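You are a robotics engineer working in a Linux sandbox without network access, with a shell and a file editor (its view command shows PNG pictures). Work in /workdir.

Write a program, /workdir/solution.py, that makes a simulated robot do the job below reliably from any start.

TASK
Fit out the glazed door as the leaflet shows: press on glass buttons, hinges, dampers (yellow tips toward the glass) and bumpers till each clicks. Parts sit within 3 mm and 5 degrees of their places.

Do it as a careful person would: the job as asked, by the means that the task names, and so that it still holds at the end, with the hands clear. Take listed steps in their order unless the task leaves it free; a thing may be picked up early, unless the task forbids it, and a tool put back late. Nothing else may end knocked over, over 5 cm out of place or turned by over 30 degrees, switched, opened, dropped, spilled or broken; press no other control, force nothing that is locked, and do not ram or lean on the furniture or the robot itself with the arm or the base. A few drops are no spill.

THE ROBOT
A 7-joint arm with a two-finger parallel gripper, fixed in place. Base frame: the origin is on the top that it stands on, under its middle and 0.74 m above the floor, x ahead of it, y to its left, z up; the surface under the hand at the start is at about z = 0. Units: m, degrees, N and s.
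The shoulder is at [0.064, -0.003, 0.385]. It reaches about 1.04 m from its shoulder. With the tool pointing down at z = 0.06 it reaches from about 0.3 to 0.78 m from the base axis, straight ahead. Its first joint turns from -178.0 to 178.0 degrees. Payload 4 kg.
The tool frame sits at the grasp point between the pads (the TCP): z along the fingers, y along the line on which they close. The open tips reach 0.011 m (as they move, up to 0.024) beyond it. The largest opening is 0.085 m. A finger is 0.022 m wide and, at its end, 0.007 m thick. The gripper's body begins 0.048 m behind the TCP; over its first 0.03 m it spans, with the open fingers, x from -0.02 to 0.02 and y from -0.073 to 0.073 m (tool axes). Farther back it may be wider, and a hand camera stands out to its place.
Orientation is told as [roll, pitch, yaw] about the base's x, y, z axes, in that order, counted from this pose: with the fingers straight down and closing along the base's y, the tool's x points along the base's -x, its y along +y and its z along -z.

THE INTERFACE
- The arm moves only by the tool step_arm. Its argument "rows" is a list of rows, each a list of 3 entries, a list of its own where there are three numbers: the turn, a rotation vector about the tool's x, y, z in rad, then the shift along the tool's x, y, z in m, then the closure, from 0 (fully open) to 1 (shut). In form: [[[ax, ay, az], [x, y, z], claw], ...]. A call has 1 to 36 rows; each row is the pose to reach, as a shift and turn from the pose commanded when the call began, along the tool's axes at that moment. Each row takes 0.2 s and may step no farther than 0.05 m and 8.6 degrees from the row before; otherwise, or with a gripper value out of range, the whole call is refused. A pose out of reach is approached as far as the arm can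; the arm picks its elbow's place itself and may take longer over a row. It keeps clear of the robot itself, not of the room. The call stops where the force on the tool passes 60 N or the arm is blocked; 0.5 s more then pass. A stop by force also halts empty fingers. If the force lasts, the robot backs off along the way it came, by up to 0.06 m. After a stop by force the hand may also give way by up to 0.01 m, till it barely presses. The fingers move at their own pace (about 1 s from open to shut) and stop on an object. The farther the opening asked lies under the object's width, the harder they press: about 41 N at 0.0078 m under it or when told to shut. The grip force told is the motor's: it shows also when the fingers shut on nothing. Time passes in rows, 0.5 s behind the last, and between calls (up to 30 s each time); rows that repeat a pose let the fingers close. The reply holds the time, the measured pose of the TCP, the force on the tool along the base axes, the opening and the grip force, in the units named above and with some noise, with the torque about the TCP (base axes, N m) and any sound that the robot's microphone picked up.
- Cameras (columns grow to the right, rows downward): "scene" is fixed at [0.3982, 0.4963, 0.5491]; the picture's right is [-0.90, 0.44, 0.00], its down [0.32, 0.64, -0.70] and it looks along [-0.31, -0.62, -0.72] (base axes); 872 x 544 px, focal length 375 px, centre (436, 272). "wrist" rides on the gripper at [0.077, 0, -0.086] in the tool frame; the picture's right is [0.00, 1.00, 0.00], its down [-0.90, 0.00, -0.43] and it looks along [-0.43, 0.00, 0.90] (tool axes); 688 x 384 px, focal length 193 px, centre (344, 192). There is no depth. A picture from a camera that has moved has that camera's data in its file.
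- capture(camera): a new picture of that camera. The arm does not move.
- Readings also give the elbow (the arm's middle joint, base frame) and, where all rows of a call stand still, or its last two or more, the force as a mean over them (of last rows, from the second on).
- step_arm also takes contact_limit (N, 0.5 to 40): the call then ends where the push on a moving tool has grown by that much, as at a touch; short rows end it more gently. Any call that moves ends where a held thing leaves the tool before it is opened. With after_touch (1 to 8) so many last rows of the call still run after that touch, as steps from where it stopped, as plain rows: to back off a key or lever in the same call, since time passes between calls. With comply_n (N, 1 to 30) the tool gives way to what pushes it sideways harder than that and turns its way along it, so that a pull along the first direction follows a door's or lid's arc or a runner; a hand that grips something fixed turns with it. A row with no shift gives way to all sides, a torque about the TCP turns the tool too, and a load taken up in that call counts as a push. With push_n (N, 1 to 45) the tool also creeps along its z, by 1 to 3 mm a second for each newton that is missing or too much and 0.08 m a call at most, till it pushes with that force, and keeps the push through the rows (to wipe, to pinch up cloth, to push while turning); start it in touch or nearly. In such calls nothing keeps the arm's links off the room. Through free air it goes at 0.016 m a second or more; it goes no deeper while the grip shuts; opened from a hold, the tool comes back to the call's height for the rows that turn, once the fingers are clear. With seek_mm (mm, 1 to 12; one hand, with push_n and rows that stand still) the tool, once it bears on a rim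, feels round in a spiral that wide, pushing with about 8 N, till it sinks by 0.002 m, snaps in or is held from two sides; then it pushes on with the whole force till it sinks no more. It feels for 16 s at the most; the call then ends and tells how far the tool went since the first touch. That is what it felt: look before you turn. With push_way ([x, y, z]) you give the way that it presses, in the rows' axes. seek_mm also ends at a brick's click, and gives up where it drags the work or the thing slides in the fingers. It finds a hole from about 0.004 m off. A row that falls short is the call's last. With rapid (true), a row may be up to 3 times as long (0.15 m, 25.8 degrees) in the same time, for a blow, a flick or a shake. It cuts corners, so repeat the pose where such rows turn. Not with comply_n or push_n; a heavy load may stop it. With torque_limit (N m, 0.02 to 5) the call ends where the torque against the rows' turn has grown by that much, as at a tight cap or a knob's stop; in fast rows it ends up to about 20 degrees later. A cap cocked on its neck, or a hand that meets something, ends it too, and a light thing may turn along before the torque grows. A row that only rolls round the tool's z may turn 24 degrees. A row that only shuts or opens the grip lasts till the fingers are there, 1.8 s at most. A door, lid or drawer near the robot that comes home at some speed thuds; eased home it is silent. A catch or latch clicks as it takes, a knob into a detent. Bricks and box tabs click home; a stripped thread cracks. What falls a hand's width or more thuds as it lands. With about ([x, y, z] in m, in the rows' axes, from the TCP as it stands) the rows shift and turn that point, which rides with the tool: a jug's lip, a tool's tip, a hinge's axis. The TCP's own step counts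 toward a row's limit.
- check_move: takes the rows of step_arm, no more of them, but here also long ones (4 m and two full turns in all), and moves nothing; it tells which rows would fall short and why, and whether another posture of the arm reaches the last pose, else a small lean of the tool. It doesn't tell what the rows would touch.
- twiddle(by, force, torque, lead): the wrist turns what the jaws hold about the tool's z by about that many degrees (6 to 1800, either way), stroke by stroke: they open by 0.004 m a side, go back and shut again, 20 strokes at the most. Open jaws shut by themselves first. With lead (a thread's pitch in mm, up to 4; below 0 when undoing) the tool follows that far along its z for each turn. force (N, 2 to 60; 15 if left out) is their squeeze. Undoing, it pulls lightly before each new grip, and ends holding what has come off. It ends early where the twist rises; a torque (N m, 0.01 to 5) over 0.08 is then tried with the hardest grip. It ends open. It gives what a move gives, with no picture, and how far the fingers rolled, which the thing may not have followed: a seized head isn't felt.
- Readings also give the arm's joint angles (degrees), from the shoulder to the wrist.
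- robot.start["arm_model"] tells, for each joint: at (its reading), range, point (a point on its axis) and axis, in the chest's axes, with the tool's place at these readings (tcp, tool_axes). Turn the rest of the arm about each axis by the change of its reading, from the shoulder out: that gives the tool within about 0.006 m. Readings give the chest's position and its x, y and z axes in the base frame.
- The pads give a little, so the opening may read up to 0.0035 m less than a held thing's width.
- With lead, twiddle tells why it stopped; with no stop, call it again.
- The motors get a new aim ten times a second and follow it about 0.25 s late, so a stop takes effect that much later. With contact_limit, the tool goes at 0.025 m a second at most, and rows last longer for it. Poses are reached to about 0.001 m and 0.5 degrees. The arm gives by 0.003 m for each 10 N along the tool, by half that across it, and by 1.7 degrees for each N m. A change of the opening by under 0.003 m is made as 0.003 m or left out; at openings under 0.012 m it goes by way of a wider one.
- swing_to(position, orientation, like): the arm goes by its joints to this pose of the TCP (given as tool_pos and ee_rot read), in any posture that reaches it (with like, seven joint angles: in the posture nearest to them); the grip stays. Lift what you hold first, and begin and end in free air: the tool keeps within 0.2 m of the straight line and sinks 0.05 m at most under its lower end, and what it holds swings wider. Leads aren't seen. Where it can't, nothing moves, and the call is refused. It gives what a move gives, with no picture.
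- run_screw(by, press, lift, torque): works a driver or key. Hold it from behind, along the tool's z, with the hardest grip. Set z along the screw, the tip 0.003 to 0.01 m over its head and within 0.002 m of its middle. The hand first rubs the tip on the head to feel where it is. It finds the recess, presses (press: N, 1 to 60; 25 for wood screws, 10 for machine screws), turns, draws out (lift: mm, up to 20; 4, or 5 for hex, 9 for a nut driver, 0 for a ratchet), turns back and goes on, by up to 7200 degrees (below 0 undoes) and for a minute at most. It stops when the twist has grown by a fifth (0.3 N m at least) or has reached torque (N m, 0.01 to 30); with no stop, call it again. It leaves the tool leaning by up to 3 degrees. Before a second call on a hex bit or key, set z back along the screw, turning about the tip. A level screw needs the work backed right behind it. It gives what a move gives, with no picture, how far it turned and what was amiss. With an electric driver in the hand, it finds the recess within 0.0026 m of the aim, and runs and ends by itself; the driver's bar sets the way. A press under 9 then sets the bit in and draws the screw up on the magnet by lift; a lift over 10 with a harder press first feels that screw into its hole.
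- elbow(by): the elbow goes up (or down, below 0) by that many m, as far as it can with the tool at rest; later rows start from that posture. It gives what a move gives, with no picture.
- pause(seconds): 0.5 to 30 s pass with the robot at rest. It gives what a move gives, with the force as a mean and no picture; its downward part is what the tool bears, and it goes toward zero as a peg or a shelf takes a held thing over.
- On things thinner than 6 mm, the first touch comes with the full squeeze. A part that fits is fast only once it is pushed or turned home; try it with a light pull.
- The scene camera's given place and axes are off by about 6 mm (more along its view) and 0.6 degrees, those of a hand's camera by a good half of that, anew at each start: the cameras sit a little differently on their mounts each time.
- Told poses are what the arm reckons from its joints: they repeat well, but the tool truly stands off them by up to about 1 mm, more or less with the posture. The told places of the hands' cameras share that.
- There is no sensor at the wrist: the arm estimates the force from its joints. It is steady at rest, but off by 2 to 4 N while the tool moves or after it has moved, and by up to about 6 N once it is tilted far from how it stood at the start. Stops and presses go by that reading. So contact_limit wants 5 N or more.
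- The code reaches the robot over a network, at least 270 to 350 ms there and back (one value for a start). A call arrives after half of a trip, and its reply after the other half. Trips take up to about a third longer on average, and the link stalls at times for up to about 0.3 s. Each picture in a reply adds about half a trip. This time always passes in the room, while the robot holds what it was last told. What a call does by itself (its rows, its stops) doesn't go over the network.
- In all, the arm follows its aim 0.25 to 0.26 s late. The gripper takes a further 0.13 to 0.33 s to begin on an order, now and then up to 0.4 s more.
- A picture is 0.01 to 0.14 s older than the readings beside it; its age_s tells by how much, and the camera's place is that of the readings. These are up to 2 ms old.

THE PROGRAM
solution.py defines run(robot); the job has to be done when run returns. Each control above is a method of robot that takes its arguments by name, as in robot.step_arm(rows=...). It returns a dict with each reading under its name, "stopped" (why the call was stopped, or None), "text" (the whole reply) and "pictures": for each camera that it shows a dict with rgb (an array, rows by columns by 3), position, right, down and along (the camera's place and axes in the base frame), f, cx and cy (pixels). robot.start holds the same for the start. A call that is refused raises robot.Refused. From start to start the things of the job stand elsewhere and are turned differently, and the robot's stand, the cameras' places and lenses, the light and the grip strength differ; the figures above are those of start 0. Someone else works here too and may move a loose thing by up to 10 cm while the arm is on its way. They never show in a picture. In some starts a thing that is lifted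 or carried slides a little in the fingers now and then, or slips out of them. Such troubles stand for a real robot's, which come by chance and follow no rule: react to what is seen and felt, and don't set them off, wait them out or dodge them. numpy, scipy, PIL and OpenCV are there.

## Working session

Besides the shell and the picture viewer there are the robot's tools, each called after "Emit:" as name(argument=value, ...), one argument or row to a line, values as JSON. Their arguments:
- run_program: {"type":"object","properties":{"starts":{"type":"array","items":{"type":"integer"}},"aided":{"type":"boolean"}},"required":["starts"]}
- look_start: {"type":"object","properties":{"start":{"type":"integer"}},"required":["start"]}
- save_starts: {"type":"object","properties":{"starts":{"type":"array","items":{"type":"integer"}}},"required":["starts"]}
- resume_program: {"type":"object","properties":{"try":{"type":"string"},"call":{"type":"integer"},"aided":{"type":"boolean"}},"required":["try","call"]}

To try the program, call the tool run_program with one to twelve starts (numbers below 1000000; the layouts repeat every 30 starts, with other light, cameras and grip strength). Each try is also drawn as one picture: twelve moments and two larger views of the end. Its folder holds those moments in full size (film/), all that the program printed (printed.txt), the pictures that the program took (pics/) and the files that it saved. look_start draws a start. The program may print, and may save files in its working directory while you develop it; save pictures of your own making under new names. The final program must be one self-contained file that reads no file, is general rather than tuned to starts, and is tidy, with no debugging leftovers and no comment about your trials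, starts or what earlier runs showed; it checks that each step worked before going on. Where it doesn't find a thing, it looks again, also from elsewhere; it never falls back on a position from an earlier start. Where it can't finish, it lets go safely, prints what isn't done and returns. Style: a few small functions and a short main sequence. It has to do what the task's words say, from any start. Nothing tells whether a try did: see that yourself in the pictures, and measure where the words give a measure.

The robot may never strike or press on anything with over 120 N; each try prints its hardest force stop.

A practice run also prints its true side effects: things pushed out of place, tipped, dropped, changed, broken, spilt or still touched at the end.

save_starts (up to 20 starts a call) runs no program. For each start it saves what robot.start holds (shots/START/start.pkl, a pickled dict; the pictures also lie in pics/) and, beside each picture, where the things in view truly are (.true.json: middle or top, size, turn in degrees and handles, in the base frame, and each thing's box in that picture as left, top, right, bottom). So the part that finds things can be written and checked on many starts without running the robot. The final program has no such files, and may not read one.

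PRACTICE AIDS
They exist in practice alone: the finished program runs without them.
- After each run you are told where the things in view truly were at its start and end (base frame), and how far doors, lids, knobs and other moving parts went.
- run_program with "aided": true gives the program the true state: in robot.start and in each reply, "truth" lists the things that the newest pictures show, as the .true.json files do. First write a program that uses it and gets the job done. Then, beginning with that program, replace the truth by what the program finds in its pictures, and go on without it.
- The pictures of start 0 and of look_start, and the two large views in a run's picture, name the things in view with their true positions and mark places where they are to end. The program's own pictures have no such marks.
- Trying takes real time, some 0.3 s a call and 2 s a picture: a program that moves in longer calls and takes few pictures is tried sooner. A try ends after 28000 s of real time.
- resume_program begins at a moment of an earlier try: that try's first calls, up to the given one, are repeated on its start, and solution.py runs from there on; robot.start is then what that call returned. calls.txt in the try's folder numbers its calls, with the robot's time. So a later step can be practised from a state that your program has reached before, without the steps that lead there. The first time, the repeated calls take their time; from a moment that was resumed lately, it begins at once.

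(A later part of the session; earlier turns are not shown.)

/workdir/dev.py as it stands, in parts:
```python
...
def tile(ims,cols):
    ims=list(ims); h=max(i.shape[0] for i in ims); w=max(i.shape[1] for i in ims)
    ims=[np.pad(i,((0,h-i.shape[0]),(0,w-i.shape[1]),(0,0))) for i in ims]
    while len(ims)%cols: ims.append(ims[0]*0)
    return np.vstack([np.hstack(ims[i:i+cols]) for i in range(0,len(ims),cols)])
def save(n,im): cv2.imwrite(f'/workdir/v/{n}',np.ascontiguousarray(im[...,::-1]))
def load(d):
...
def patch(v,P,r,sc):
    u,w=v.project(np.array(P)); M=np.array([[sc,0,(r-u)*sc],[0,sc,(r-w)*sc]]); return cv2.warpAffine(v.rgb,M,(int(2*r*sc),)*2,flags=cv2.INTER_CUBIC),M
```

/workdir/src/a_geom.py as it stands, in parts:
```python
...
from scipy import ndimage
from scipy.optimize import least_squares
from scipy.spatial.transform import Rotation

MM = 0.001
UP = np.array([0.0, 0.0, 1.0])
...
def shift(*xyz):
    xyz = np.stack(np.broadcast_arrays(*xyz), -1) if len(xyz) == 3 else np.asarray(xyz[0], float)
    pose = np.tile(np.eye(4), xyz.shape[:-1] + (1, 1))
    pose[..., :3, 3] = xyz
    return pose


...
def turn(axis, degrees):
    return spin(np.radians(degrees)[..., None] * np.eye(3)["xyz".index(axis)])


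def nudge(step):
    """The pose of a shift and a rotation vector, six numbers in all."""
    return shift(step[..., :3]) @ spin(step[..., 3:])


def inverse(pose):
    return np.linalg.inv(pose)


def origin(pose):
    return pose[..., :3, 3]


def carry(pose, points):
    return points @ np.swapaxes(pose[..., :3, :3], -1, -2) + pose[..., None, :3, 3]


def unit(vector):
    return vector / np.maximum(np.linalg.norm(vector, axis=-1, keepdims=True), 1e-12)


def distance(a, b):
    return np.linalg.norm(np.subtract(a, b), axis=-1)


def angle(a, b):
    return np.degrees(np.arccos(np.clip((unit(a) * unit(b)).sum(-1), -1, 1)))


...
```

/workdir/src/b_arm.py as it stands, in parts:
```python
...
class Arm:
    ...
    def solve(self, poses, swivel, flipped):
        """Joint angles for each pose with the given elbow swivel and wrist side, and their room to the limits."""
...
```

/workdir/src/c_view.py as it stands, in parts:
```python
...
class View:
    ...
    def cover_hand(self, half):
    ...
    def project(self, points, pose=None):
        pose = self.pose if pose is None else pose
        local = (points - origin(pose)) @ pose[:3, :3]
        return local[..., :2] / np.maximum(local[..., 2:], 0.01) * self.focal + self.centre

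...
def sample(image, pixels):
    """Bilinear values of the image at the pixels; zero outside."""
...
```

```bash
cd /workdir; cat src/c_view.py src/e_look.py collect.py dev.py
```

```text
# ---------------------------------------------------------------- pictures

class View:
    """One picture with its camera; mount is the correction of the camera's told pose."""

    def __init__(self, picture, mount=np.zeros(6), hand=None, opening=OPEN):
        self.rgb, self.focal, self.hand = picture["rgb"], picture["f"], hand
        self.centre = np.array([picture["cx"], picture["cy"]]) - 0.5
        self.told = shift(picture["position"])
        self.told[:3, :3] = Rotation.from_matrix(np.array([picture[k] for k in ("right", "down", "along")]).T).as_matrix()
        self.pose = self.told @ nudge(mount)
        self.tone = np.log(cv2.GaussianBlur(self.rgb.astype(np.float32), (0, 0), 0.6) + 6)
        self.free = np.ones(self.rgb.shape[:2], np.float32)
        if hand is not None:
            self.cover_hand(opening / 2 / MM)

    def cover_hand(self, half):
        back = max(0.0, 2 * half - 30) ** 2 / 230
        hulls = [list(product((-21, 21), (-42, 42), (-100, -76)))]
        for side in (-1, 1):
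            hulls.append(list(product((-11.5, 11.5), (side * (half - 0.5), side * (half + 9)), (0.5 - back, -40 - back))))
            knuckle = list(product((-15, 15), (side * (half + 1), side * (half + 20)), (-36 - back,)))
            hulls.append(knuckle + list(product((-21, 21), (side * 6, side * 76), (-96,))))
            hulls.append(knuckle + list(product((-16, 16), (side * (half + 38),), (-52 - back, -96))))
        for hull in hulls:
            pixels = self.project(carry(self.hand, np.array(hull) * MM)).astype(np.float32)
            cv2.fillConvexPoly(self.free, np.round(cv2.convexHull(pixels)).astype(np.int32), 0)

    def project(self, points, pose=None):
        pose = self.pose if pose is None else pose
        local = (points - origin(pose)) @ pose[:3, :3]
        return local[..., :2] / np.maximum(local[..., 2:], 0.01) * self.focal + self.centre

    def ray(self, pixels):
        slope = (np.asarray(pixels, float) - self.centre) / self.focal
        return unit(slope @ self.pose[:3, :2].T + self.pose[:3, 2])

    def ground(self, pixels, height):
        ray = self.ray(pixels)
        return origin(self.pose) + ray * (height - self.pose[2, 3]) / np.minimum(ray[..., 2:], -0.01)

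    def flat(self, image, frame, size, cell):
        """The image as seen square on to the frame's x-y plane: rows follow y, columns x."""
        x, y = (np.arange(-round(s / cell / 2), round(s / cell / 2) + 1) * cell for s in size)
        points = carry(frame, np.stack([*np.meshgrid(x, y), np.zeros((len(y), len(x)))], -1))
        return sample(image, self.project(points))


def sample(image, pixels):
    """Bilinear values of the image at the pixels; zero outside."""
    places = np.clip(pixels, -9, 9999).astype(np.float32).reshape(-1, 2)
    count = len(places)
    places = np.pad(places, ((0, 1024 - count % 1024), (0, 0))).reshape(-1, 1024, 2)
    values = cv2.remap(image, places, None, cv2.INTER_LINEAR)
    return values.reshape((-1,) + image.shape[2:])[:count].reshape(pixels.shape[:-1] + image.shape[2:])


def ramp(value, low, high):
    return np.clip((value - low) / (high - low), 0, 1)


# ---------------------------------------------------------------- the door

DOOR_TOP = 0.034
BUTTON_HOLES = [(x, y) for x in (0.14, -0.14) for y in (0.045, -0.045)]
CUP_HOLES = [(0.115, -0.1175), (-0.115, -0.1175)]
BUMPER_HOLES = [(0.17, 0.12), (-0.17, 0.12)]
SMALL_HOLES = ([(x, y, 0.005) for x, y in BUTTON_HOLES] + [(x, y, 0.008) for x, y in BUMPER_HOLES]
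               + [(x + side, y + 0.0095, 0.008) for x, y in CUP_HOLES for side in (-0.0225, 0.0225)])


def door_boxes(door):
    """The bench, the door in its jig, and the strip behind it where the leaflet and the wall are."""
    bench = door @ shift(0, 0, -DOOR_TOP)
    spans = [((-1500, 1500), (-1000, 1000), (-100, 0)), ((-212, 212), (-212, 162), (0, 15)),
             ((-190, 190), (-140, 140), (0, 34.5)), ((-208, 208), (-32, 32), (0, 30)), ((-42, 42), (-160, 160), (0, 30)),
             ((94, 136), (-196, -170), (0, 38.5)), ((-136, -94), (-196, -170), (0, 38.5)),
             ((-1500, 1500), (390, 600), (0, 2000)), ((-800, -560), (255, 400), (0, 200)), ((540, 800), (230, 400), (0, 80))]
    leaflet = box((-290, 290), (-100, 0), (0, 320), bench @ shift(0, 0.185, 0) @ turn("x", -27.0) @ turn("z", 180.0))
    return [box(*span, bench) for span in spans] + [leaflet]


def spot_door(views):
    """A rough pose of the door's top from its green frame and the blue label on its hinge side."""
    cell, centre = 0.004, shift(0.35, 0, DOOR_TOP)
    seen, green, blue = 1e-3, 0, 0
    for view in views:
        r, g, b = cv2.split(view.tone)
        layers = [view.free * (view.tone.max(-1) > 3.7), ramp(g - r, -0.02, 0.08) * ramp(g - b, 0.15, 0.27), ramp(b - r, 0.3, 0.6)]
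        layers = view.flat(cv2.merge([layer.astype(np.float32) for layer in layers]), centre, (1.2, 1.6), cell)
        seen, green, blue = seen + layers[..., 0], green + layers[..., 0] * layers[..., 1], blue + layers[..., 0] * layers[..., 2]
    green, blue = ((layer / np.maximum(seen, 1)).astype(np.float32) for layer in (green, blue))
    points = np.stack([*np.meshgrid(*[np.arange(-68, 69) * cell] * 2), np.zeros((137, 137))], -1)
    best = (0, None)
    for yaw in np.arange(0, 360, 1.5):
        x, y, _ = np.moveaxis(carry(turn("z", -yaw), points), -1, 0)
        inside = (np.abs(x) < 0.19) & (np.abs(y) < 0.14)
        frame = inside & ((np.abs(x) > 0.13) | (np.abs(y) > 0.08))
        shape = (2.0 * frame - ((np.abs(x) < 0.215) & (np.abs(y) < 0.165))) / frame.sum()
        label = (np.abs(x) < 0.035) & (np.abs(y + 0.112) < 0.025)
        score = cv2.filter2D(green, -1, shape.astype(np.float32)) + cv2.filter2D(blue, -1, label.astype(np.float32) / 400)
        row, column = np.unravel_index(score.argmax(), score.shape)
        place = shift((column - score.shape[1] // 2) * cell, (row - score.shape[0] // 2) * cell, 0)
        best = max(best, (score.max(), centre @ place @ turn("z", yaw)), key=lambda entry: entry[0])
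    return best


def spot_hole(view, frame, diameter, radius):
    """The pixel of the middle of a dark hole that lies within the radius of the frame's origin, or None."""
    cell, size = 0.25 * MM, 2 * radius + 2 * diameter
    green, free = (view.flat(layer, frame, (size, size), cell) for layer in (view.rgb[..., 1].astype(np.float32), view.free))
    paint = np.percentile(green, 70)
    labels, count = ndimage.label(green < 0.62 * paint)
    for k in range(1, count + 1):
        blob = labels == k
        around = ndimage.binary_dilation(blob, iterations=6)
        if not 0.55 < blob.sum() * cell ** 2 / (np.pi / 4 * diameter ** 2) < 1.3 or free[around].min() < 1:
            continue
        weight = ramp(green, 0.85 * np.median(green[around & ~ndimage.binary_dilation(blob, iterations=4)]), 0.45 * paint)
        y, x = (np.array(ndimage.center_of_mass(weight * around)) - len(green) // 2) * cell
        if np.hypot(x, y) < radius:
            return view.project(origin(frame @ shift(x, y, 0)))
    return None


def gauge_door(views, door, radius):
    """The door's pose and the camera's mount that best explain where the small holes appear."""
    sights = [(view, np.array([x, y, 0]), spot_hole(view, door @ shift(x, y, 0), diameter, radius))
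              for view in views for x, y, diameter in SMALL_HOLES]
    sights = [sight for sight in sights if sight[2] is not None]
    if len(sights) < 12:
        raise Trouble("too few of the door's holes were seen")
    spread = np.array([0.004] * 3 + [0.007] * 3 + [0.02, 0.02, 0.0005, 0.1])

    def moved(x):
        return door @ nudge(np.r_[x[6:9], 0, 0, x[9]])

    def misses(x):
        pose, mount = moved(x), nudge(x[:6])
        return np.concatenate([view.project(carry(pose, hole[None])[0], view.told @ mount) - pixel
                               for view, hole, pixel in sights] + [0.3 * x / spread])

    fit = least_squares(misses, np.zeros(10), x_scale=spread, loss="soft_l1", f_scale=0.5)
    return moved(fit.x), fit.x[:6], fit.fun[:-10]


# ---------------------------------------------------------------- looking

def attitudes(leans, yaw_step):
    """Hand orientations that lean by the given angles in all directions, and each one's lean."""
    lean, toward, yaw = grid(leans, np.arange(0, 360, 45), np.arange(0, 360, yaw_step))
    keep = (lean > 0) | (toward == 0)
    lean, toward, yaw = lean[keep], toward[keep], yaw[keep]
    return turn("z", toward) @ turn("y", lean) @ turn("z", yaw - toward) @ DOWN, lean


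class Eyes:
    def __init__(self, robot):
        self.arm, self.mount, self.door = Arm(robot), np.zeros(6), None

    def boxes(self):
        return door_boxes(self.door)

    def picture(self):
        picture = self.arm.robot.capture(camera="wrist")["pictures"]["wrist"]
        return View(picture, self.mount, self.arm.pose, self.arm.width)

    def look(self, target, spots, heading=None, leans=(0, 15, 30, 45)):
        """Pictures from a hand that has the target at each of the spots of its own frame in turn."""
        turned, lean = attitudes(leans, 20)
        back = np.array([0, 0.025, 0.05])
        paths = shift(target) @ turned[:, None, None] @ shift(0, 0, -back)[:, None] @ shift(-np.array(spots))
        cost = lean[:, None] / 20 + back * 40
        if heading is not None:
            cost = cost + angle(turned[:, :3, 0], heading)[:, None] / 20
        paths, boxes = paths.reshape(-1, len(spots), 4, 4), self.boxes()
        index, joints = self.arm.choose(paths, cost.ravel(), self.arm.width, grown(boxes, 0.012))
        self.arm.travel(paths[index, 0], joints, boxes)
        views = []
        for pose in paths[index]:
            self.arm.move(pose, rest=2)
            views.append(self.picture())
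        return views

    def find_door(self):
        start = self.arm.robot.start["pictures"]
        views = [View(start["scene"]), View(start["wrist"], hand=self.arm.pose)]
        score, self.door = spot_door(views)
        views = self.look(origin(self.door), [(0.02, 0, 0.15)], -self.door[:3, 1])
        score, self.door = spot_door(views)
        for (x, y), heading, lean in (((0.13, -0.08), (0, -1), 0), ((0.15, 0.07), (1, 0), 0), ((0, 0.04), (0, 1), 0),
                                      ((-0.15, 0.07), (-1, 1), 15), ((-0.13, -0.08), (0, 1), 30)):
            views += self.look(origin(self.door @ shift(x, y, 0)), [(0.05, 0, 0.05 + 0.08 * (x == 0))],
                               self.door[:3, :2] @ heading, range(lean, 50, 15))
        door, mount, _ = gauge_door(views, self.door, 0.014)
        for view in views:
            view.pose = view.told @ nudge(mount)
        self.door, self.mount, misses = gauge_door(views, door, 0.003)
        print('door', score, origin(self.door), np.degrees(np.arctan2(self.door[1, 0], self.door[0, 0])), self.mount.round(4), len(misses) // 2, misses.std())


def grown(boxes, margin):
    return [(pose, half + margin) for pose, half in boxes]

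import pickle,time
def run(robot):
    log=[]; e=Eyes(robot); T={}; t0=time.time()
    cap=robot.capture
    class Spy:
        def __getattr__(s,n): return getattr(robot,n)
        def capture(s,camera):
            r=cap(camera=camera); p=dict(r['pictures'][camera]); p['rgb']=cv2.imencode('.png',p['rgb'])[1]
            log.append(dict(tag=tag[0],pic=p,hand=e.arm.pose,width=e.arm.width,truth=r['truth']))
            for t in r['truth']: T[(t['name'],tuple(np.round(t['centre'][:2],3)))]=t
            return r
    e.arm.robot=Spy(); tag=['door']
    e.find_door()
    for side in (1,-1):
        tag[0]='survey'
        for x,y in ((.3,-.18),(.52,-.18),(.52,.06),(.3,.06)):
            try: e.look(origin(e.door@shift(side*x,y,-DOOR_TOP)),[(0.05,0,0.16)])
            except Trouble as x_: print('survey',side,x,y,x_)
        for t in list(T.values()):
            if t['name'] in ('glass button','door bumper','cup hinge','clip-on damper') and carry(inverse(e.door),np.array([t['centre']]))[0,0]*side>0:
                tag[0]=t
                try: e.look(np.array(t['centre'])+np.r_[np.random.randn(2)*.004,0],[(0.07,0.065,0.055),(0.07,-0.065,0.055),(-0.015,0,0.055)])
                except Trouble as x_: print('look',t,x_)
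    pickle.dump(dict(log=log,door=e.door,mount=e.mount),open('data.pkl','wb'))
    print(len(log),'pictures',round(time.time()-t0))
import pickle,time,json,glob,sys,os
exec(''.join(open(f).read() for f in sorted(glob.glob('/workdir/src/[a-d]_*.py'))))
def truths(s):
    T={}
    for c in ('scene','wrist'):
        for t in json.load(open(f'shots/{s}/pics/000_{c}.true.json'))['things']: T[(t['name'],tuple(t['centre']))]=t
    return list(T.values())
def tip_of(r): return shift(r['tool_pos'])@spin(Rotation.from_euler('xyz',r['ee_rot'],degrees=True).as_rotvec())@DOWN@shift(0,0,TCP_TO_TIP)
def yaw_of(T): return np.degrees(np.arctan2(T[1,0],T[0,0]))
def tile(ims,cols):
    ims=list(ims); h=max(i.shape[0] for i in ims); w=max(i.shape[1] for i in ims)
    ims=[np.pad(i,((0,h-i.shape[0]),(0,w-i.shape[1]),(0,0))) for i in ims]
    while len(ims)%cols: ims.append(ims[0]*0)
    return np.vstack([np.hstack(ims[i:i+cols]) for i in range(0,len(ims),cols)])
def save(n,im): cv2.imwrite(f'/workdir/v/{n}',np.ascontiguousarray(im[...,::-1]))
def load(d):
    D=pickle.load(open(d+'/data.pkl','rb'))
    for e in D['log']:
        p=dict(e['pic']); p['rgb']=cv2.imdecode(p['rgb'],1); e['view']=View(p,D['mount'],e['hand'],e['width'])
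    G=[]
    for e in D['log']:
        if isinstance(e['tag'],dict):
            if G and G[-1][0] is e['tag']: G[-1][1].append(e['view'])
            else: G.append((e['tag'],[e['view']]))
    D['groups']=G; D['survey']=[e['view'] for e in D['log'] if e['tag']=='survey']; D['doorviews']=[e['view'] for e in D['log'] if e['tag']=='door']
    return D
def patch(v,P,r,sc):
    u,w=v.project(np.array(P)); M=np.array([[sc,0,(r-u)*sc],[0,sc,(r-w)*sc]]); return cv2.warpAffine(v.rgb,M,(int(2*r*sc),)*2,flags=cv2.INTER_CUBIC),M
```

View /workdir/start0/pics/000_scene.png

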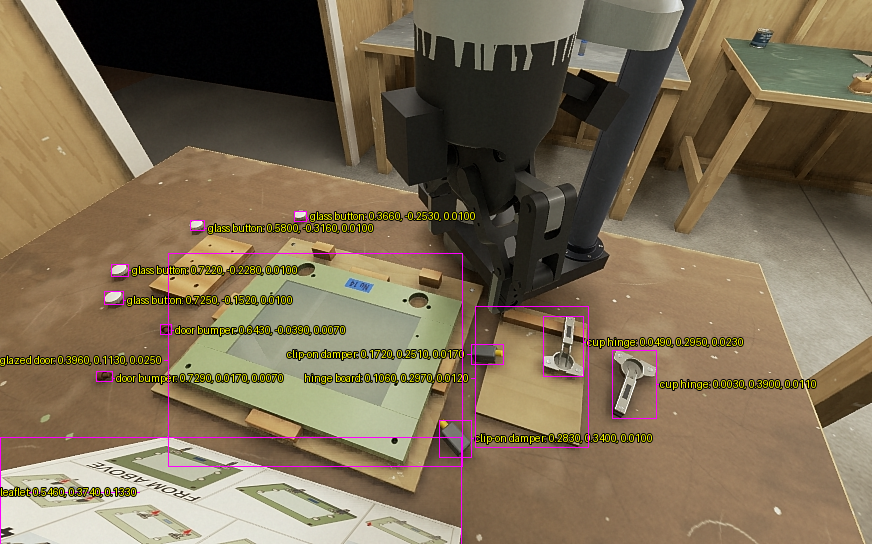

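```bash
cd /workdir; ls v | head -80; ls runs; cat > t.py <<'E'
from dev import *
for kind,nm,r,sc in (('clip-on damper','dam',55,2.6),('cup hinge','hin',85,1.7),('door bumper','bum',24,6),('glass button','but',36,4)):
    ims=[]
    for d in sorted(glob.glob('runs/011_*'))[:4]:
        D=load(d)
        n=0
        for t,vs in D['groups']:
            if t['name']==kind and n<2:
                n+=1
                ims+=[patch(v,t['centre'],r,sc)[0] for v in vs]
    save(nm+'.png',tile(ims,6))
print(t)
E
python t.py
```

```text
a.jpg
a.png
all.txt
b.jpg
sc0.jpg
sc1.jpg
sc2.jpg
sc3.jpg
sc4.jpg
002_start1
004_start1
005_start1
006_start1
007_start1
008_start1
009_start17
010_start35
010_start47
011_start30
011_start32
011_start34
011_start36
011_start39
011_start43
011_start45
011_start49
011_start53
011_start54
011_start56
011_start58
{'name': 'clip-on damper', 'centre': [0.193, 0.292, 0.014], 'size': [0.022, 0.05, 0.02], 'yaw': -84.0, 'tilt': 15, 'foot_top_z': [-0.003, 0.03]}
```

View /workdir/v/dam.png

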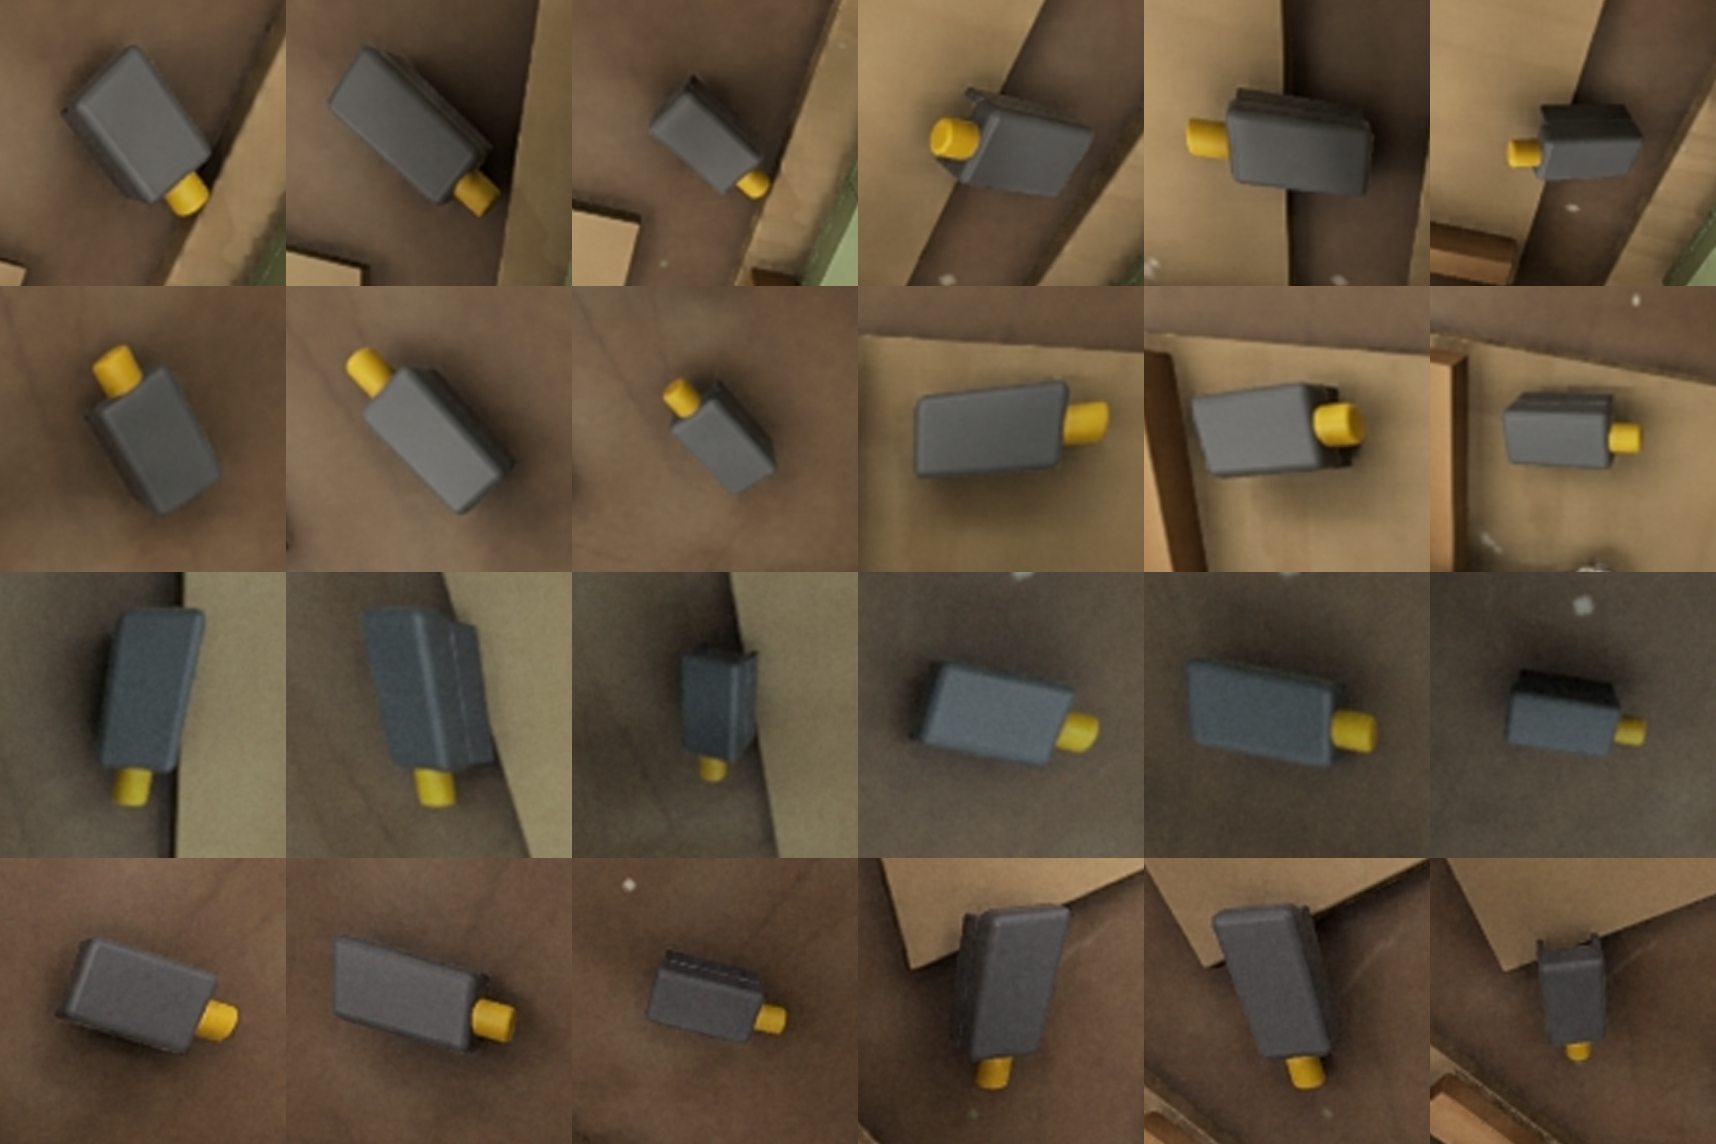

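View /workdir/v/hin.png

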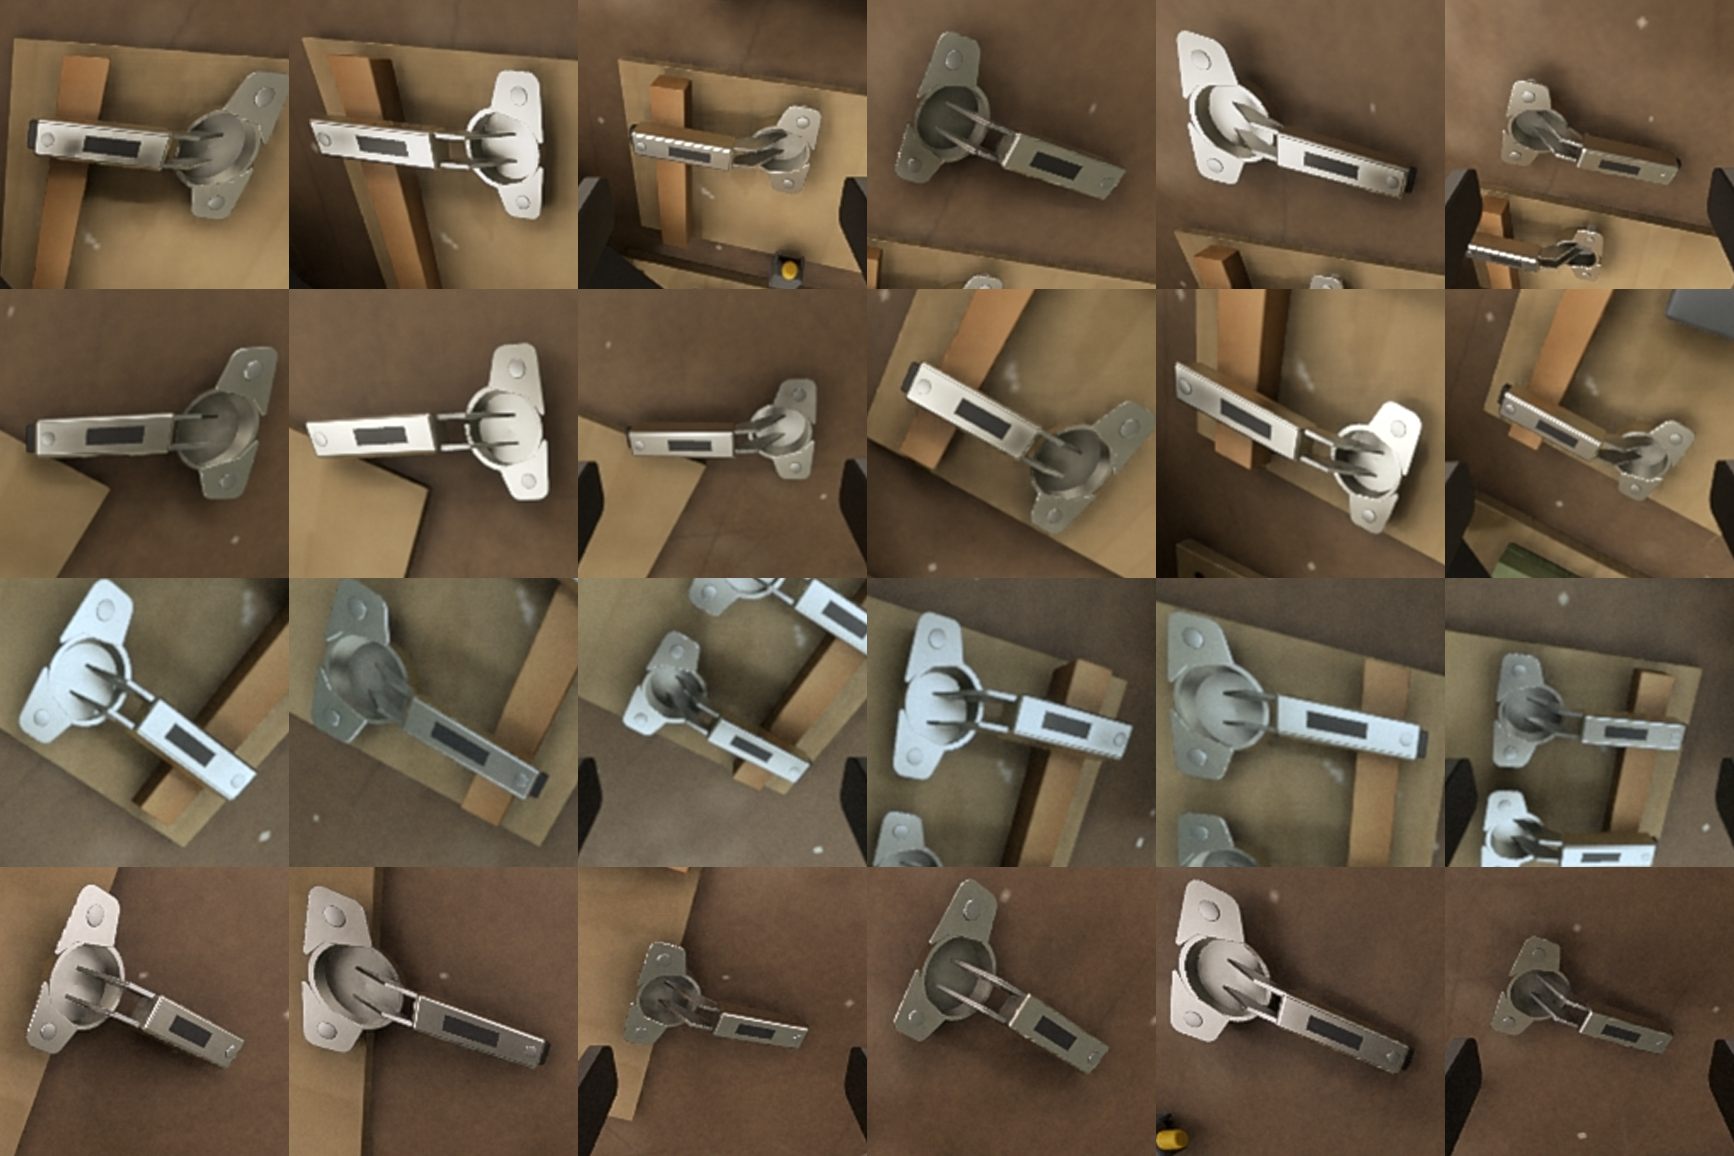

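View /workdir/v/bum.png

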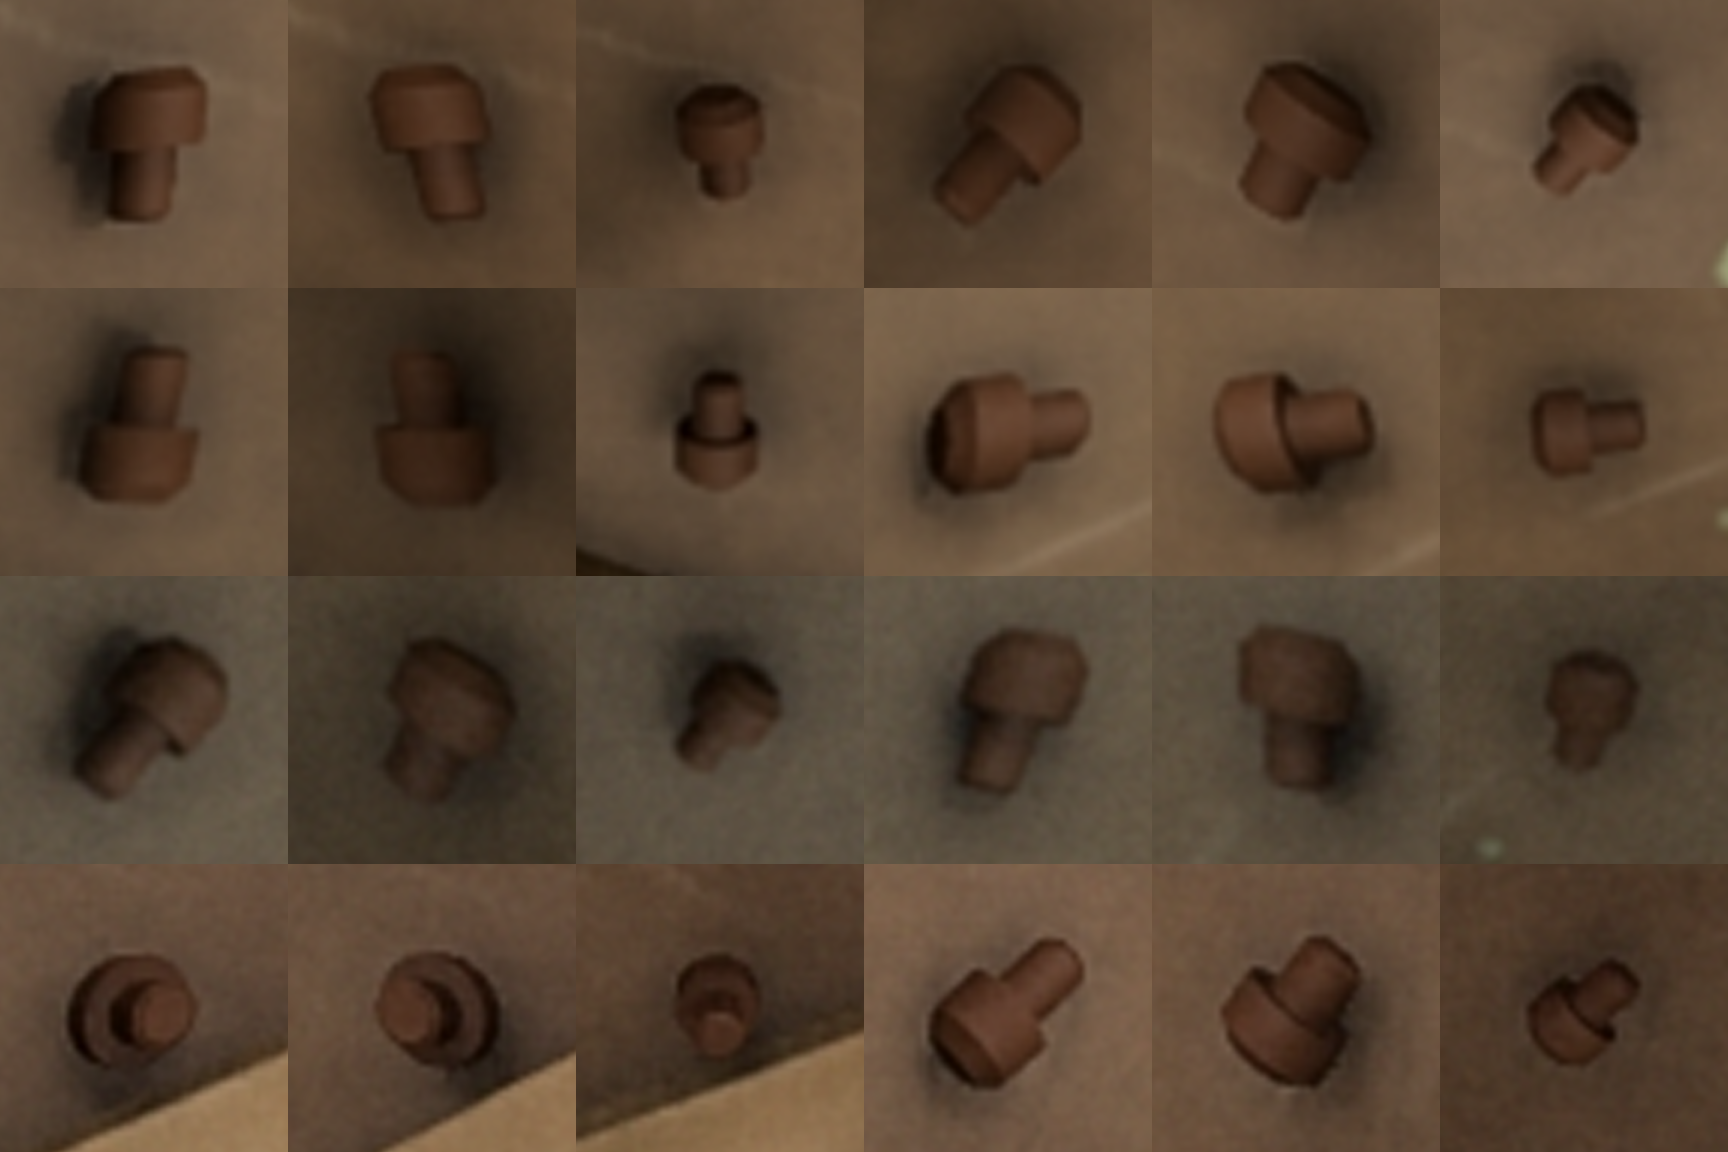

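View /workdir/v/but.png

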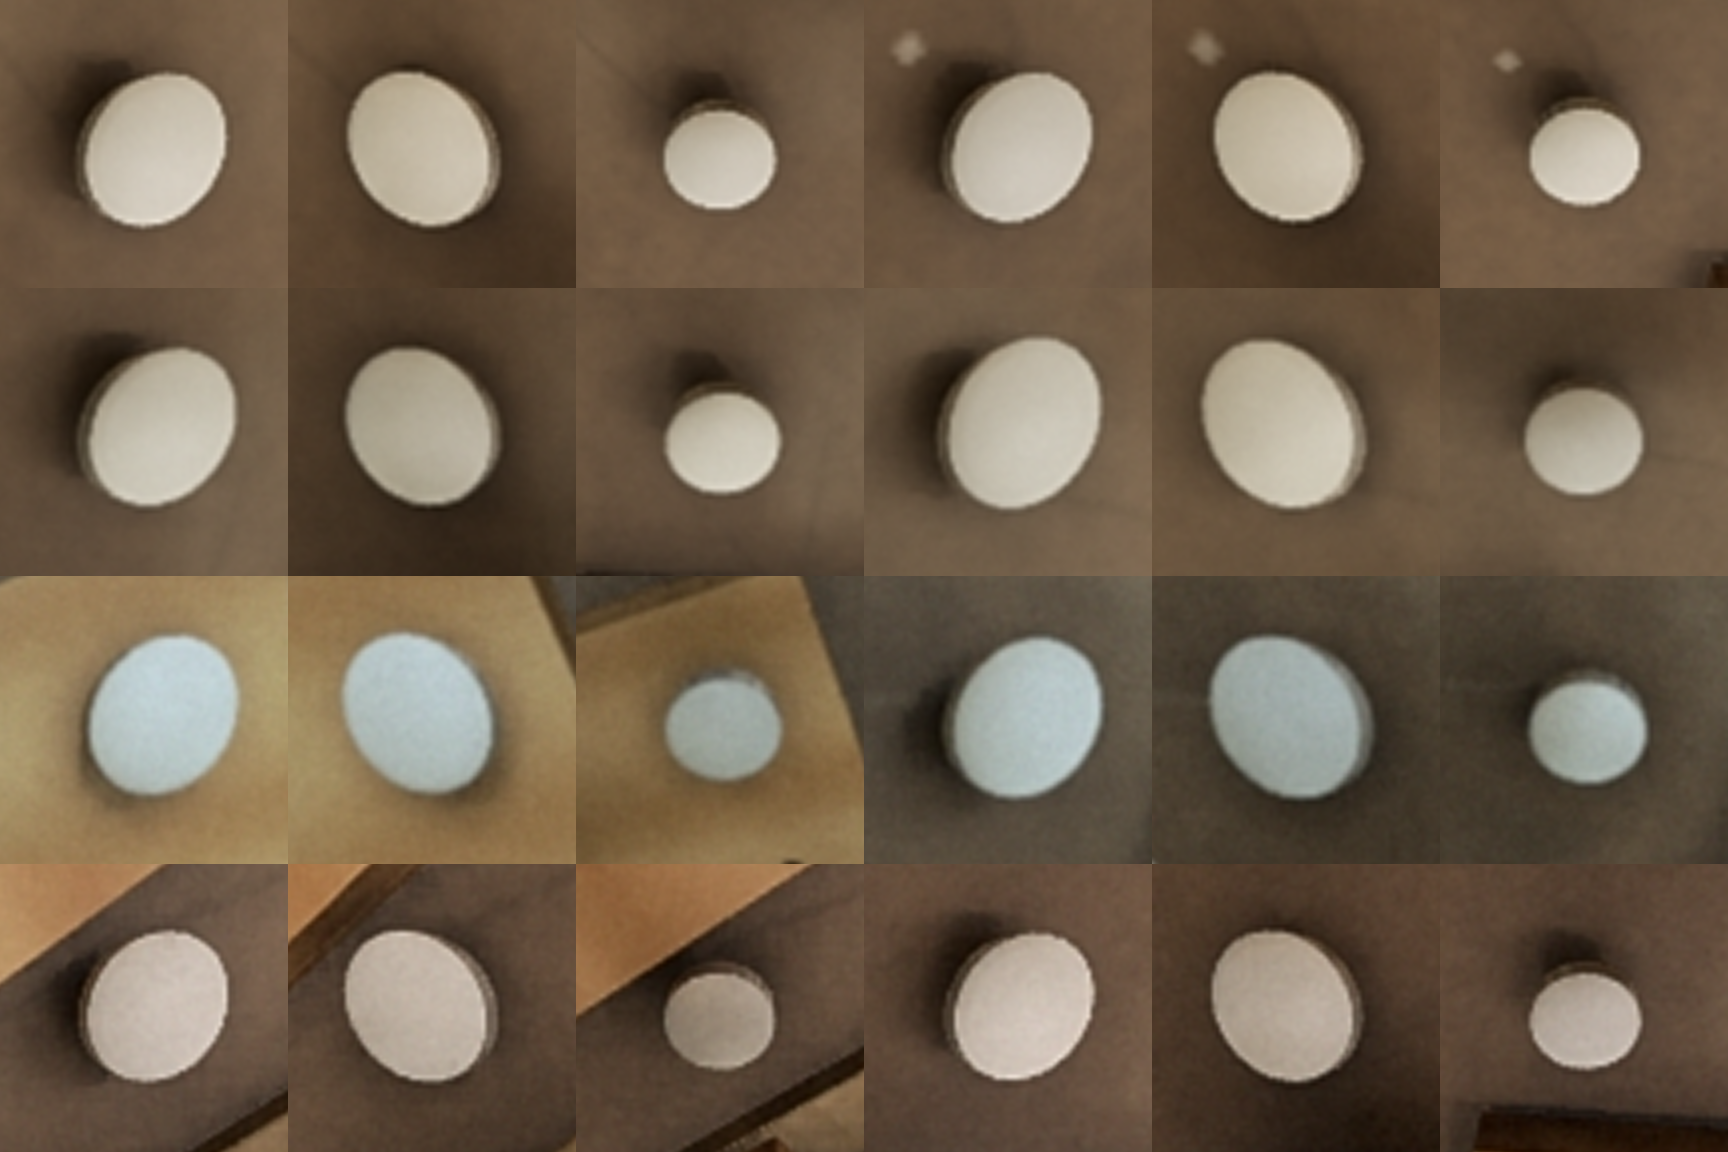

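```bash
cd /workdir; cat > src/d_parts.py <<'E'


# ---------------------------------------------------------------- the parts' shapes

WHITE, RED, YELLOW, GREY, STEEL, DARK, WOOD = np.array([
    (-0.5, 0, 2.5), (8, -8, 0), (1, 1, -2), (-5, 0, 5), (-2, -1, 3.5), (-2, -2, 1), (3, 3, -4.5)], np.float32)


def slab(x, y, z):
    return np.array(list(product(x, y, z)), float)


def lathe(*profile):
    """The corners of a round solid about z, from pairs of radius and height."""
    around = np.radians(np.arange(0, 360, 15))
    return np.array([(r * np.cos(a), r * np.sin(a), z) for r, z in profile for a in around])


class Shape:
    """The edges of a few convex solids, each given by its corners in millimetres and by the way
    in which its colour differs from what is around it."""

    def __init__(self, *solids, spacing=3):
        edges, self.planes = [], []
        for index, (corners, paint) in enumerate(solids):
            hull = ConvexHull(corners * MM)
            self.planes.append(np.unique(hull.equations.round(6), axis=0))
            for face, k in product(range(hull.nsimplex), range(3)):
                normals = hull.equations[[face, hull.neighbors[face, k]], :3]
                a, b = hull.points[np.delete(hull.simplices[face], k)]
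                if face < hull.neighbors[face, k] and angle(*normals) > 1:
                    count = int(np.ceil(distance(a, b) / (spacing * MM)))
                    edges += [(a + (b - a) * (n + 0.5) / count, (b - a) / count, normals, paint, index) for n in range(count)]
        self.points, self.runs, self.normals, self.paints, self.owners = map(np.array, zip(*edges))
        self.sharp = angle(self.normals[:, 0], self.normals[:, 1]) > 35
        self.corners = np.concatenate([corners for corners, _ in solids]) * MM
        self.middle = (self.corners.min(0) + self.corners.max(0)) / 2

    def outline(self, view, pose):
        """The visible edges: places, outward directions in the picture, weights, and paints (zero on inner edges)."""
        rays = origin(inverse(pose) @ view.pose) - self.points
        facing = (self.normals * rays[:, None]).sum(-1) > 0
        rim = facing[:, 0] != facing[:, 1]
        shown = np.flatnonzero(rim | facing[:, 0] & self.sharp)
        points, rays, rim = self.points[shown], unit(rays[shown]), rim[shown]
        keep = np.ones(len(shown), bool)
        for index, planes in enumerate(self.planes):
            rate = rays @ planes[:, :3].T + 1e-9
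            reach = -(points @ planes[:, :3].T + planes[:, 3] - 2e-5) / rate
            near, far = np.where(rate < 0, reach, -9).max(1), np.where(rate > 0, reach, 9).min(1)
            meets = (near < far) & (self.owners[shown] != index)
            keep &= ~(meets & (far > 0.3 * MM))
            rim &= ~(meets & (self.paints[shown] == self.paints[self.owners == index][0]).all(1))
        shown, rim = shown[keep], rim[keep]
        ends = self.points[shown] + np.array([0 * self.runs[shown], self.runs[shown], self.normals[shown].sum(1) * MM])
        pixels = view.project(carry(pose, ends))
        along = pixels[1] - pixels[0]
        outward = unit(along[:, ::-1] * (1, -1))
        outward *= np.sign((outward * (pixels[2] - pixels[0])).sum(1, keepdims=True))
        weights = np.linalg.norm(along, axis=1) * np.where(rim, 1, 0.4)
        return carry(pose, self.points[shown]), outward, weights, self.paints[shown] * rim[:, None]


def contrast(inside, outside, paints):
    """How much each step in tone looks like an edge of a thing with that paint: from below zero to one."""
    step = inside - outside
    size = np.sqrt((step * step).sum(-1))
    plain = size / (size + 0.25)
    return np.where(paints.any(-1), 0.5 * plain + 0.5 * np.tanh((step * paints).sum(-1)), plain)


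def evidence(views, shape, pose, offsets, span):
    """How well the shape's edges fit the pictures, for each offset of the pose; span is the edges' blur in pixels."""
    total, weight = 0, 1e-6
    for view in views:
        points, outward, weights, paints = shape.outline(view, pose)
        every = slice(None, None, 1 + len(points) // 60 if len(offsets) > 1 else 1)
        pixels, outward = view.project(points[every] + offsets[:, None]), outward[every] * span
        tone = view.blurred(span)
        inside, outside = sample(tone, pixels - outward), sample(tone, pixels + outward)
        seen = weights[every] / weights[every].sum() * (np.minimum(inside[..., 3], outside[..., 3]) > 0.95)
        total = total + (seen * contrast(inside[..., :3], outside[..., :3], paints[every])).sum(-1)
        weight = weight + np.maximum(seen.sum(-1), 0.6)
    return total / weight


def refine(views, shape, pose, spread=(0.01, 0.01, 0.01, 0.3, 0.3, 0.3), axes=np.eye(4), reaches=(5, 4, 3, 2, 2, 1.5, 1.5)):
    """Moves the pose till its edges lie on those in the pictures. The spread tells how freely it may
    shift along and turn about the given axes."""
    moves, gone = np.diag(spread), np.zeros(6)
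    for reach in reaches:
        pivot = pose @ shift(shape.middle)
        pivot[:3, :3] = axes[:3, :3]
        trials = pivot @ nudge(moves * 1e-3) @ inverse(pivot)
        steps = np.arange(-reach, reach + 0.1, 0.25)
        rates, misses, trust = [], [], []
        for view in views:
            points, outward, weights, paints = shape.outline(view, pose)
            pixels = view.project(points)
            line = pixels + np.r_[steps, steps[-1] + 0.25 * np.arange(1, 7)][:, None, None] * outward - 0.75 * outward
            values = sample(view.linear, line)
            level = values[..., :3].mean(0) + 6
            change = (values[:-6, :, :3] - values[6:, :, :3]) / level
            strength = np.linalg.norm(change, axis=-1) + 0.5 * (change * paints).sum(-1)
            strength = np.maximum(strength, 0) * (np.minimum(values[:-6, :, 3], values[6:, :, 3]) > 0.95)
            best = (strength * np.exp(-(steps[:, None] / reach) ** 2)).argmax(0)
            peak = strength ** 4 * (np.abs(steps[:, None] - steps[best]) < 0.8) + 1e-12
            strength = strength[best, np.arange(len(best))]
            misses.append(steps @ peak / peak.sum(0))
            rates.append(((view.project(carry(trials, points)) - pixels) * outward).sum(-1).T * 1e3)
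            trust.append(weights * strength ** 2 / (strength ** 2 + 0.02) * 0.5)
        rates, misses, trust = (np.concatenate(each) for each in (rates, misses, trust))
        step = np.zeros(6)
        for _ in range(4):
            weighted = rates.T * trust / (1 + ((misses - rates @ step) / (0.35 * reach)) ** 2)
            step = np.linalg.solve(weighted @ rates + np.eye(6), weighted @ misses - gone)
        gone = gone + step
        pose = pivot @ nudge(step @ moves) @ inverse(pivot) @ pose
    return pose


WING = [(31, 5), (31, 14), (28, 17), (10, 18.5), (16, -3)]
BUTTON = Shape((lathe((13, 0), (13, 10)), WHITE), (lathe((2.3, -10), (2.3, 0)), WHITE))
BUMPER = Shape((lathe((7, 0), (7, 6), (5, 8)), RED), (lathe((3, -10), (3.8, -9), (3.8, 0)), RED), spacing=1.5)
DAMPER = Shape((slab((-11, 11), (-20, 20), (0, 13)), GREY), (slab((-11, 11), (-18, 18), (-7, 0)), GREY),
               (carry(turn("x", -90.0), lathe((5, 20), (5, 30))) + (0, 0, 6.5), YELLOW))
HINGE = Shape((lathe((17.4, -12), (17.4, 1)), STEEL), (slab((-8, 8), (-80.5, -24.5), (4, 18)), STEEL),
              (slab((-3.5, 3.5), (-59.3, -36.3), (18, 18.05)), DARK),
              *[(np.array([(side * x, y, z) for x, y in WING for z in (0, 1.5)]), STEEL) for side in (-1, 1)])
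E
python - <<'E'
import re
p='/workdir/src/a_geom.py'; s=open(p).read()
s=s.replace("from scipy.optimize import least_squares\n","from scipy.optimize import least_squares\nfrom scipy.spatial import ConvexHull\n"); open(p,'w').write(s)
p='/workdir/src/c_view.py'; s=open(p).read()
s=s.replace("""            self.cover_hand(opening / 2 / MM)

""","""            self.cover_hand(opening / 2 / MM)
        self.linear, self.blurs = np.dstack([cv2.GaussianBlur(self.rgb.astype(np.float32), (0, 0), 0.5), self.free]), {}

    def blurred(self, span):
        \"\"\"The tones, blurred for edges of that width, with the mask of what the hand leaves free.\"\"\"
        if span not in self.blurs:
            self.blurs[span] = np.dstack([cv2.GaussianBlur(self.tone, (0, 0), 0.45 * span), self.free])
        return self.blurs[span]

""",1); open(p,'w').write(s)
E
cat >> dev.py <<'E'
SH={'glass button':BUTTON,'door bumper':BUMPER,'cup hinge':HINGE,'clip-on damper':DAMPER}
def draw(v,shape,pose,r,sc,extra=None):
    c=carry(pose,shape.middle[None])[0]; im,M=patch(v,c,r,sc); pts,out,w,pa=shape.outline(v,pose)
    for p,q in zip(v.project(pts)@M[:,:2].T+M[:,2],pa): cv2.circle(im,tuple(np.round(p*16).astype(int)),14,(0,255,0) if q.any() else (255,0,255),-1,cv2.LINE_AA,4)
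    if extra: cv2.putText(im,extra,(3,14),0,.45,(255,255,0),1)
    return im
def tilt_of(P): return float(angle(P[:3,2],UP))
DS=sorted(glob.glob('/workdir/runs/01[01]_*'))
E
cat > t.py <<'E'
from dev import *
# fit from truth-based starts, to refine the models
out=[]
for d in DS:
    D=load(d)
    for t,vs in D['groups']:
        sh=SH[t['name']]; ti=t.get('tilt',0); t0=time.time()
        if t['name'] in('cup hinge','clip-on damper'):
            R=[turn('z',t['yaw']+a)@turn('z',b)@turn('x',float(ti))@turn('z',-b) for b in (np.arange(0,360,30.) if ti else [0.]) for a in (0.,)]
        else: R=[turn('z',b)@turn('x',float(ti)) for b in (np.arange(0,360,15.) if 0<ti<180 else [0.])]
        P=[shift(t['centre'])@r@shift(-sh.middle) for r in R]
        e=[evidence(vs,sh,p,np.zeros((1,3)),2)[0] for p in P]
        p=refine(vs,sh,P[int(np.argmax(e))]); c=carry(p,sh.middle[None])[0]
        out.append((d,t,p,evidence(vs,sh,p,np.zeros((1,3)),1.2)[0],(c-t['centre'])*1e3,tilt_of(p)-ti,time.time()-t0,p[:3,:3].T@(c-t['centre'])*1e3))
pickle.dump(out,open('fits.pkl','wb'))
np.set_printoptions(precision=2,suppress=True)
for n in SH:
    o=[x for x in out if x[1]['name']==n]; e=np.array([x[4] for x in o]); s=np.array([x[3] for x in o]); ti=np.array([x[5] for x in o])
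    print(n,len(o),'score',s.min().round(2),np.median(s).round(2),'err',e.mean(0),e.std(0),np.abs(e).max(0),'local',np.mean([x[7] for x in o],0),'tilt',ti.mean().round(1),ti.std().round(1),np.abs(ti).max().round(1),'t',np.mean([x[6] for x in o]).round(2))
E
python t.py
```

```text
glass button 56 score 0.66 0.82 err [ 0.07  0.54 -2.3 ] [0.72 0.57 0.55] [1.8  2.2  3.31] local [ 0.07  0.3  -2.26] tilt 3.5 1.9 6.6 t 0.06
door bumper 28 score 0.66 0.73 err [ 0.19  0.15 -0.6 ] [0.54 0.54 0.33] [1.2  1.53 1.55] local [-0.11 -0.59 -0.36] tilt -1.1 1.0 3.0 t 0.12
cup hinge 28 score 0.47 0.52 err [ 0.26  0.07 -0.94] [0.55 0.68 0.43] [1.33 1.58 1.99] local [-0.    0.19 -0.98] tilt 1.4 1.1 5.9 t 0.11
clip-on damper 28 score 0.55 0.6 err [ 0.13  0.03 -2.65] [0.72 0.54 0.53] [1.41 1.63 3.6 ] local [ 0.15  0.12 -2.69] tilt 3.7 2.7 7.9 t 0.07
```

```bash
cd /workdir; cat > t.py <<'E'
from dev import *
F=pickle.load(open('fits.pkl','rb'))
ims=[]
def get(cond,n,r,sc):
    k=0
    for d,t,p,*_ in F:
        if cond(t) and k<n:
            k+=1; D=load(d); vs=[g[1] for g in D['groups'] if g[0]==t][0]
            ims.extend(draw(v,SH[t['name']],p,r,sc) for v in vs)
get(lambda t:t['name']=='glass button' and 20<t.get('tilt',0)<90,2,36,4)
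get(lambda t:t['name']=='glass button' and t.get('tilt',0)>90,2,36,4)
get(lambda t:t['name']=='clip-on damper',4,48,3)
save('a.png',tile(ims,6))
E
python t.py
```

```text
(no output)
```

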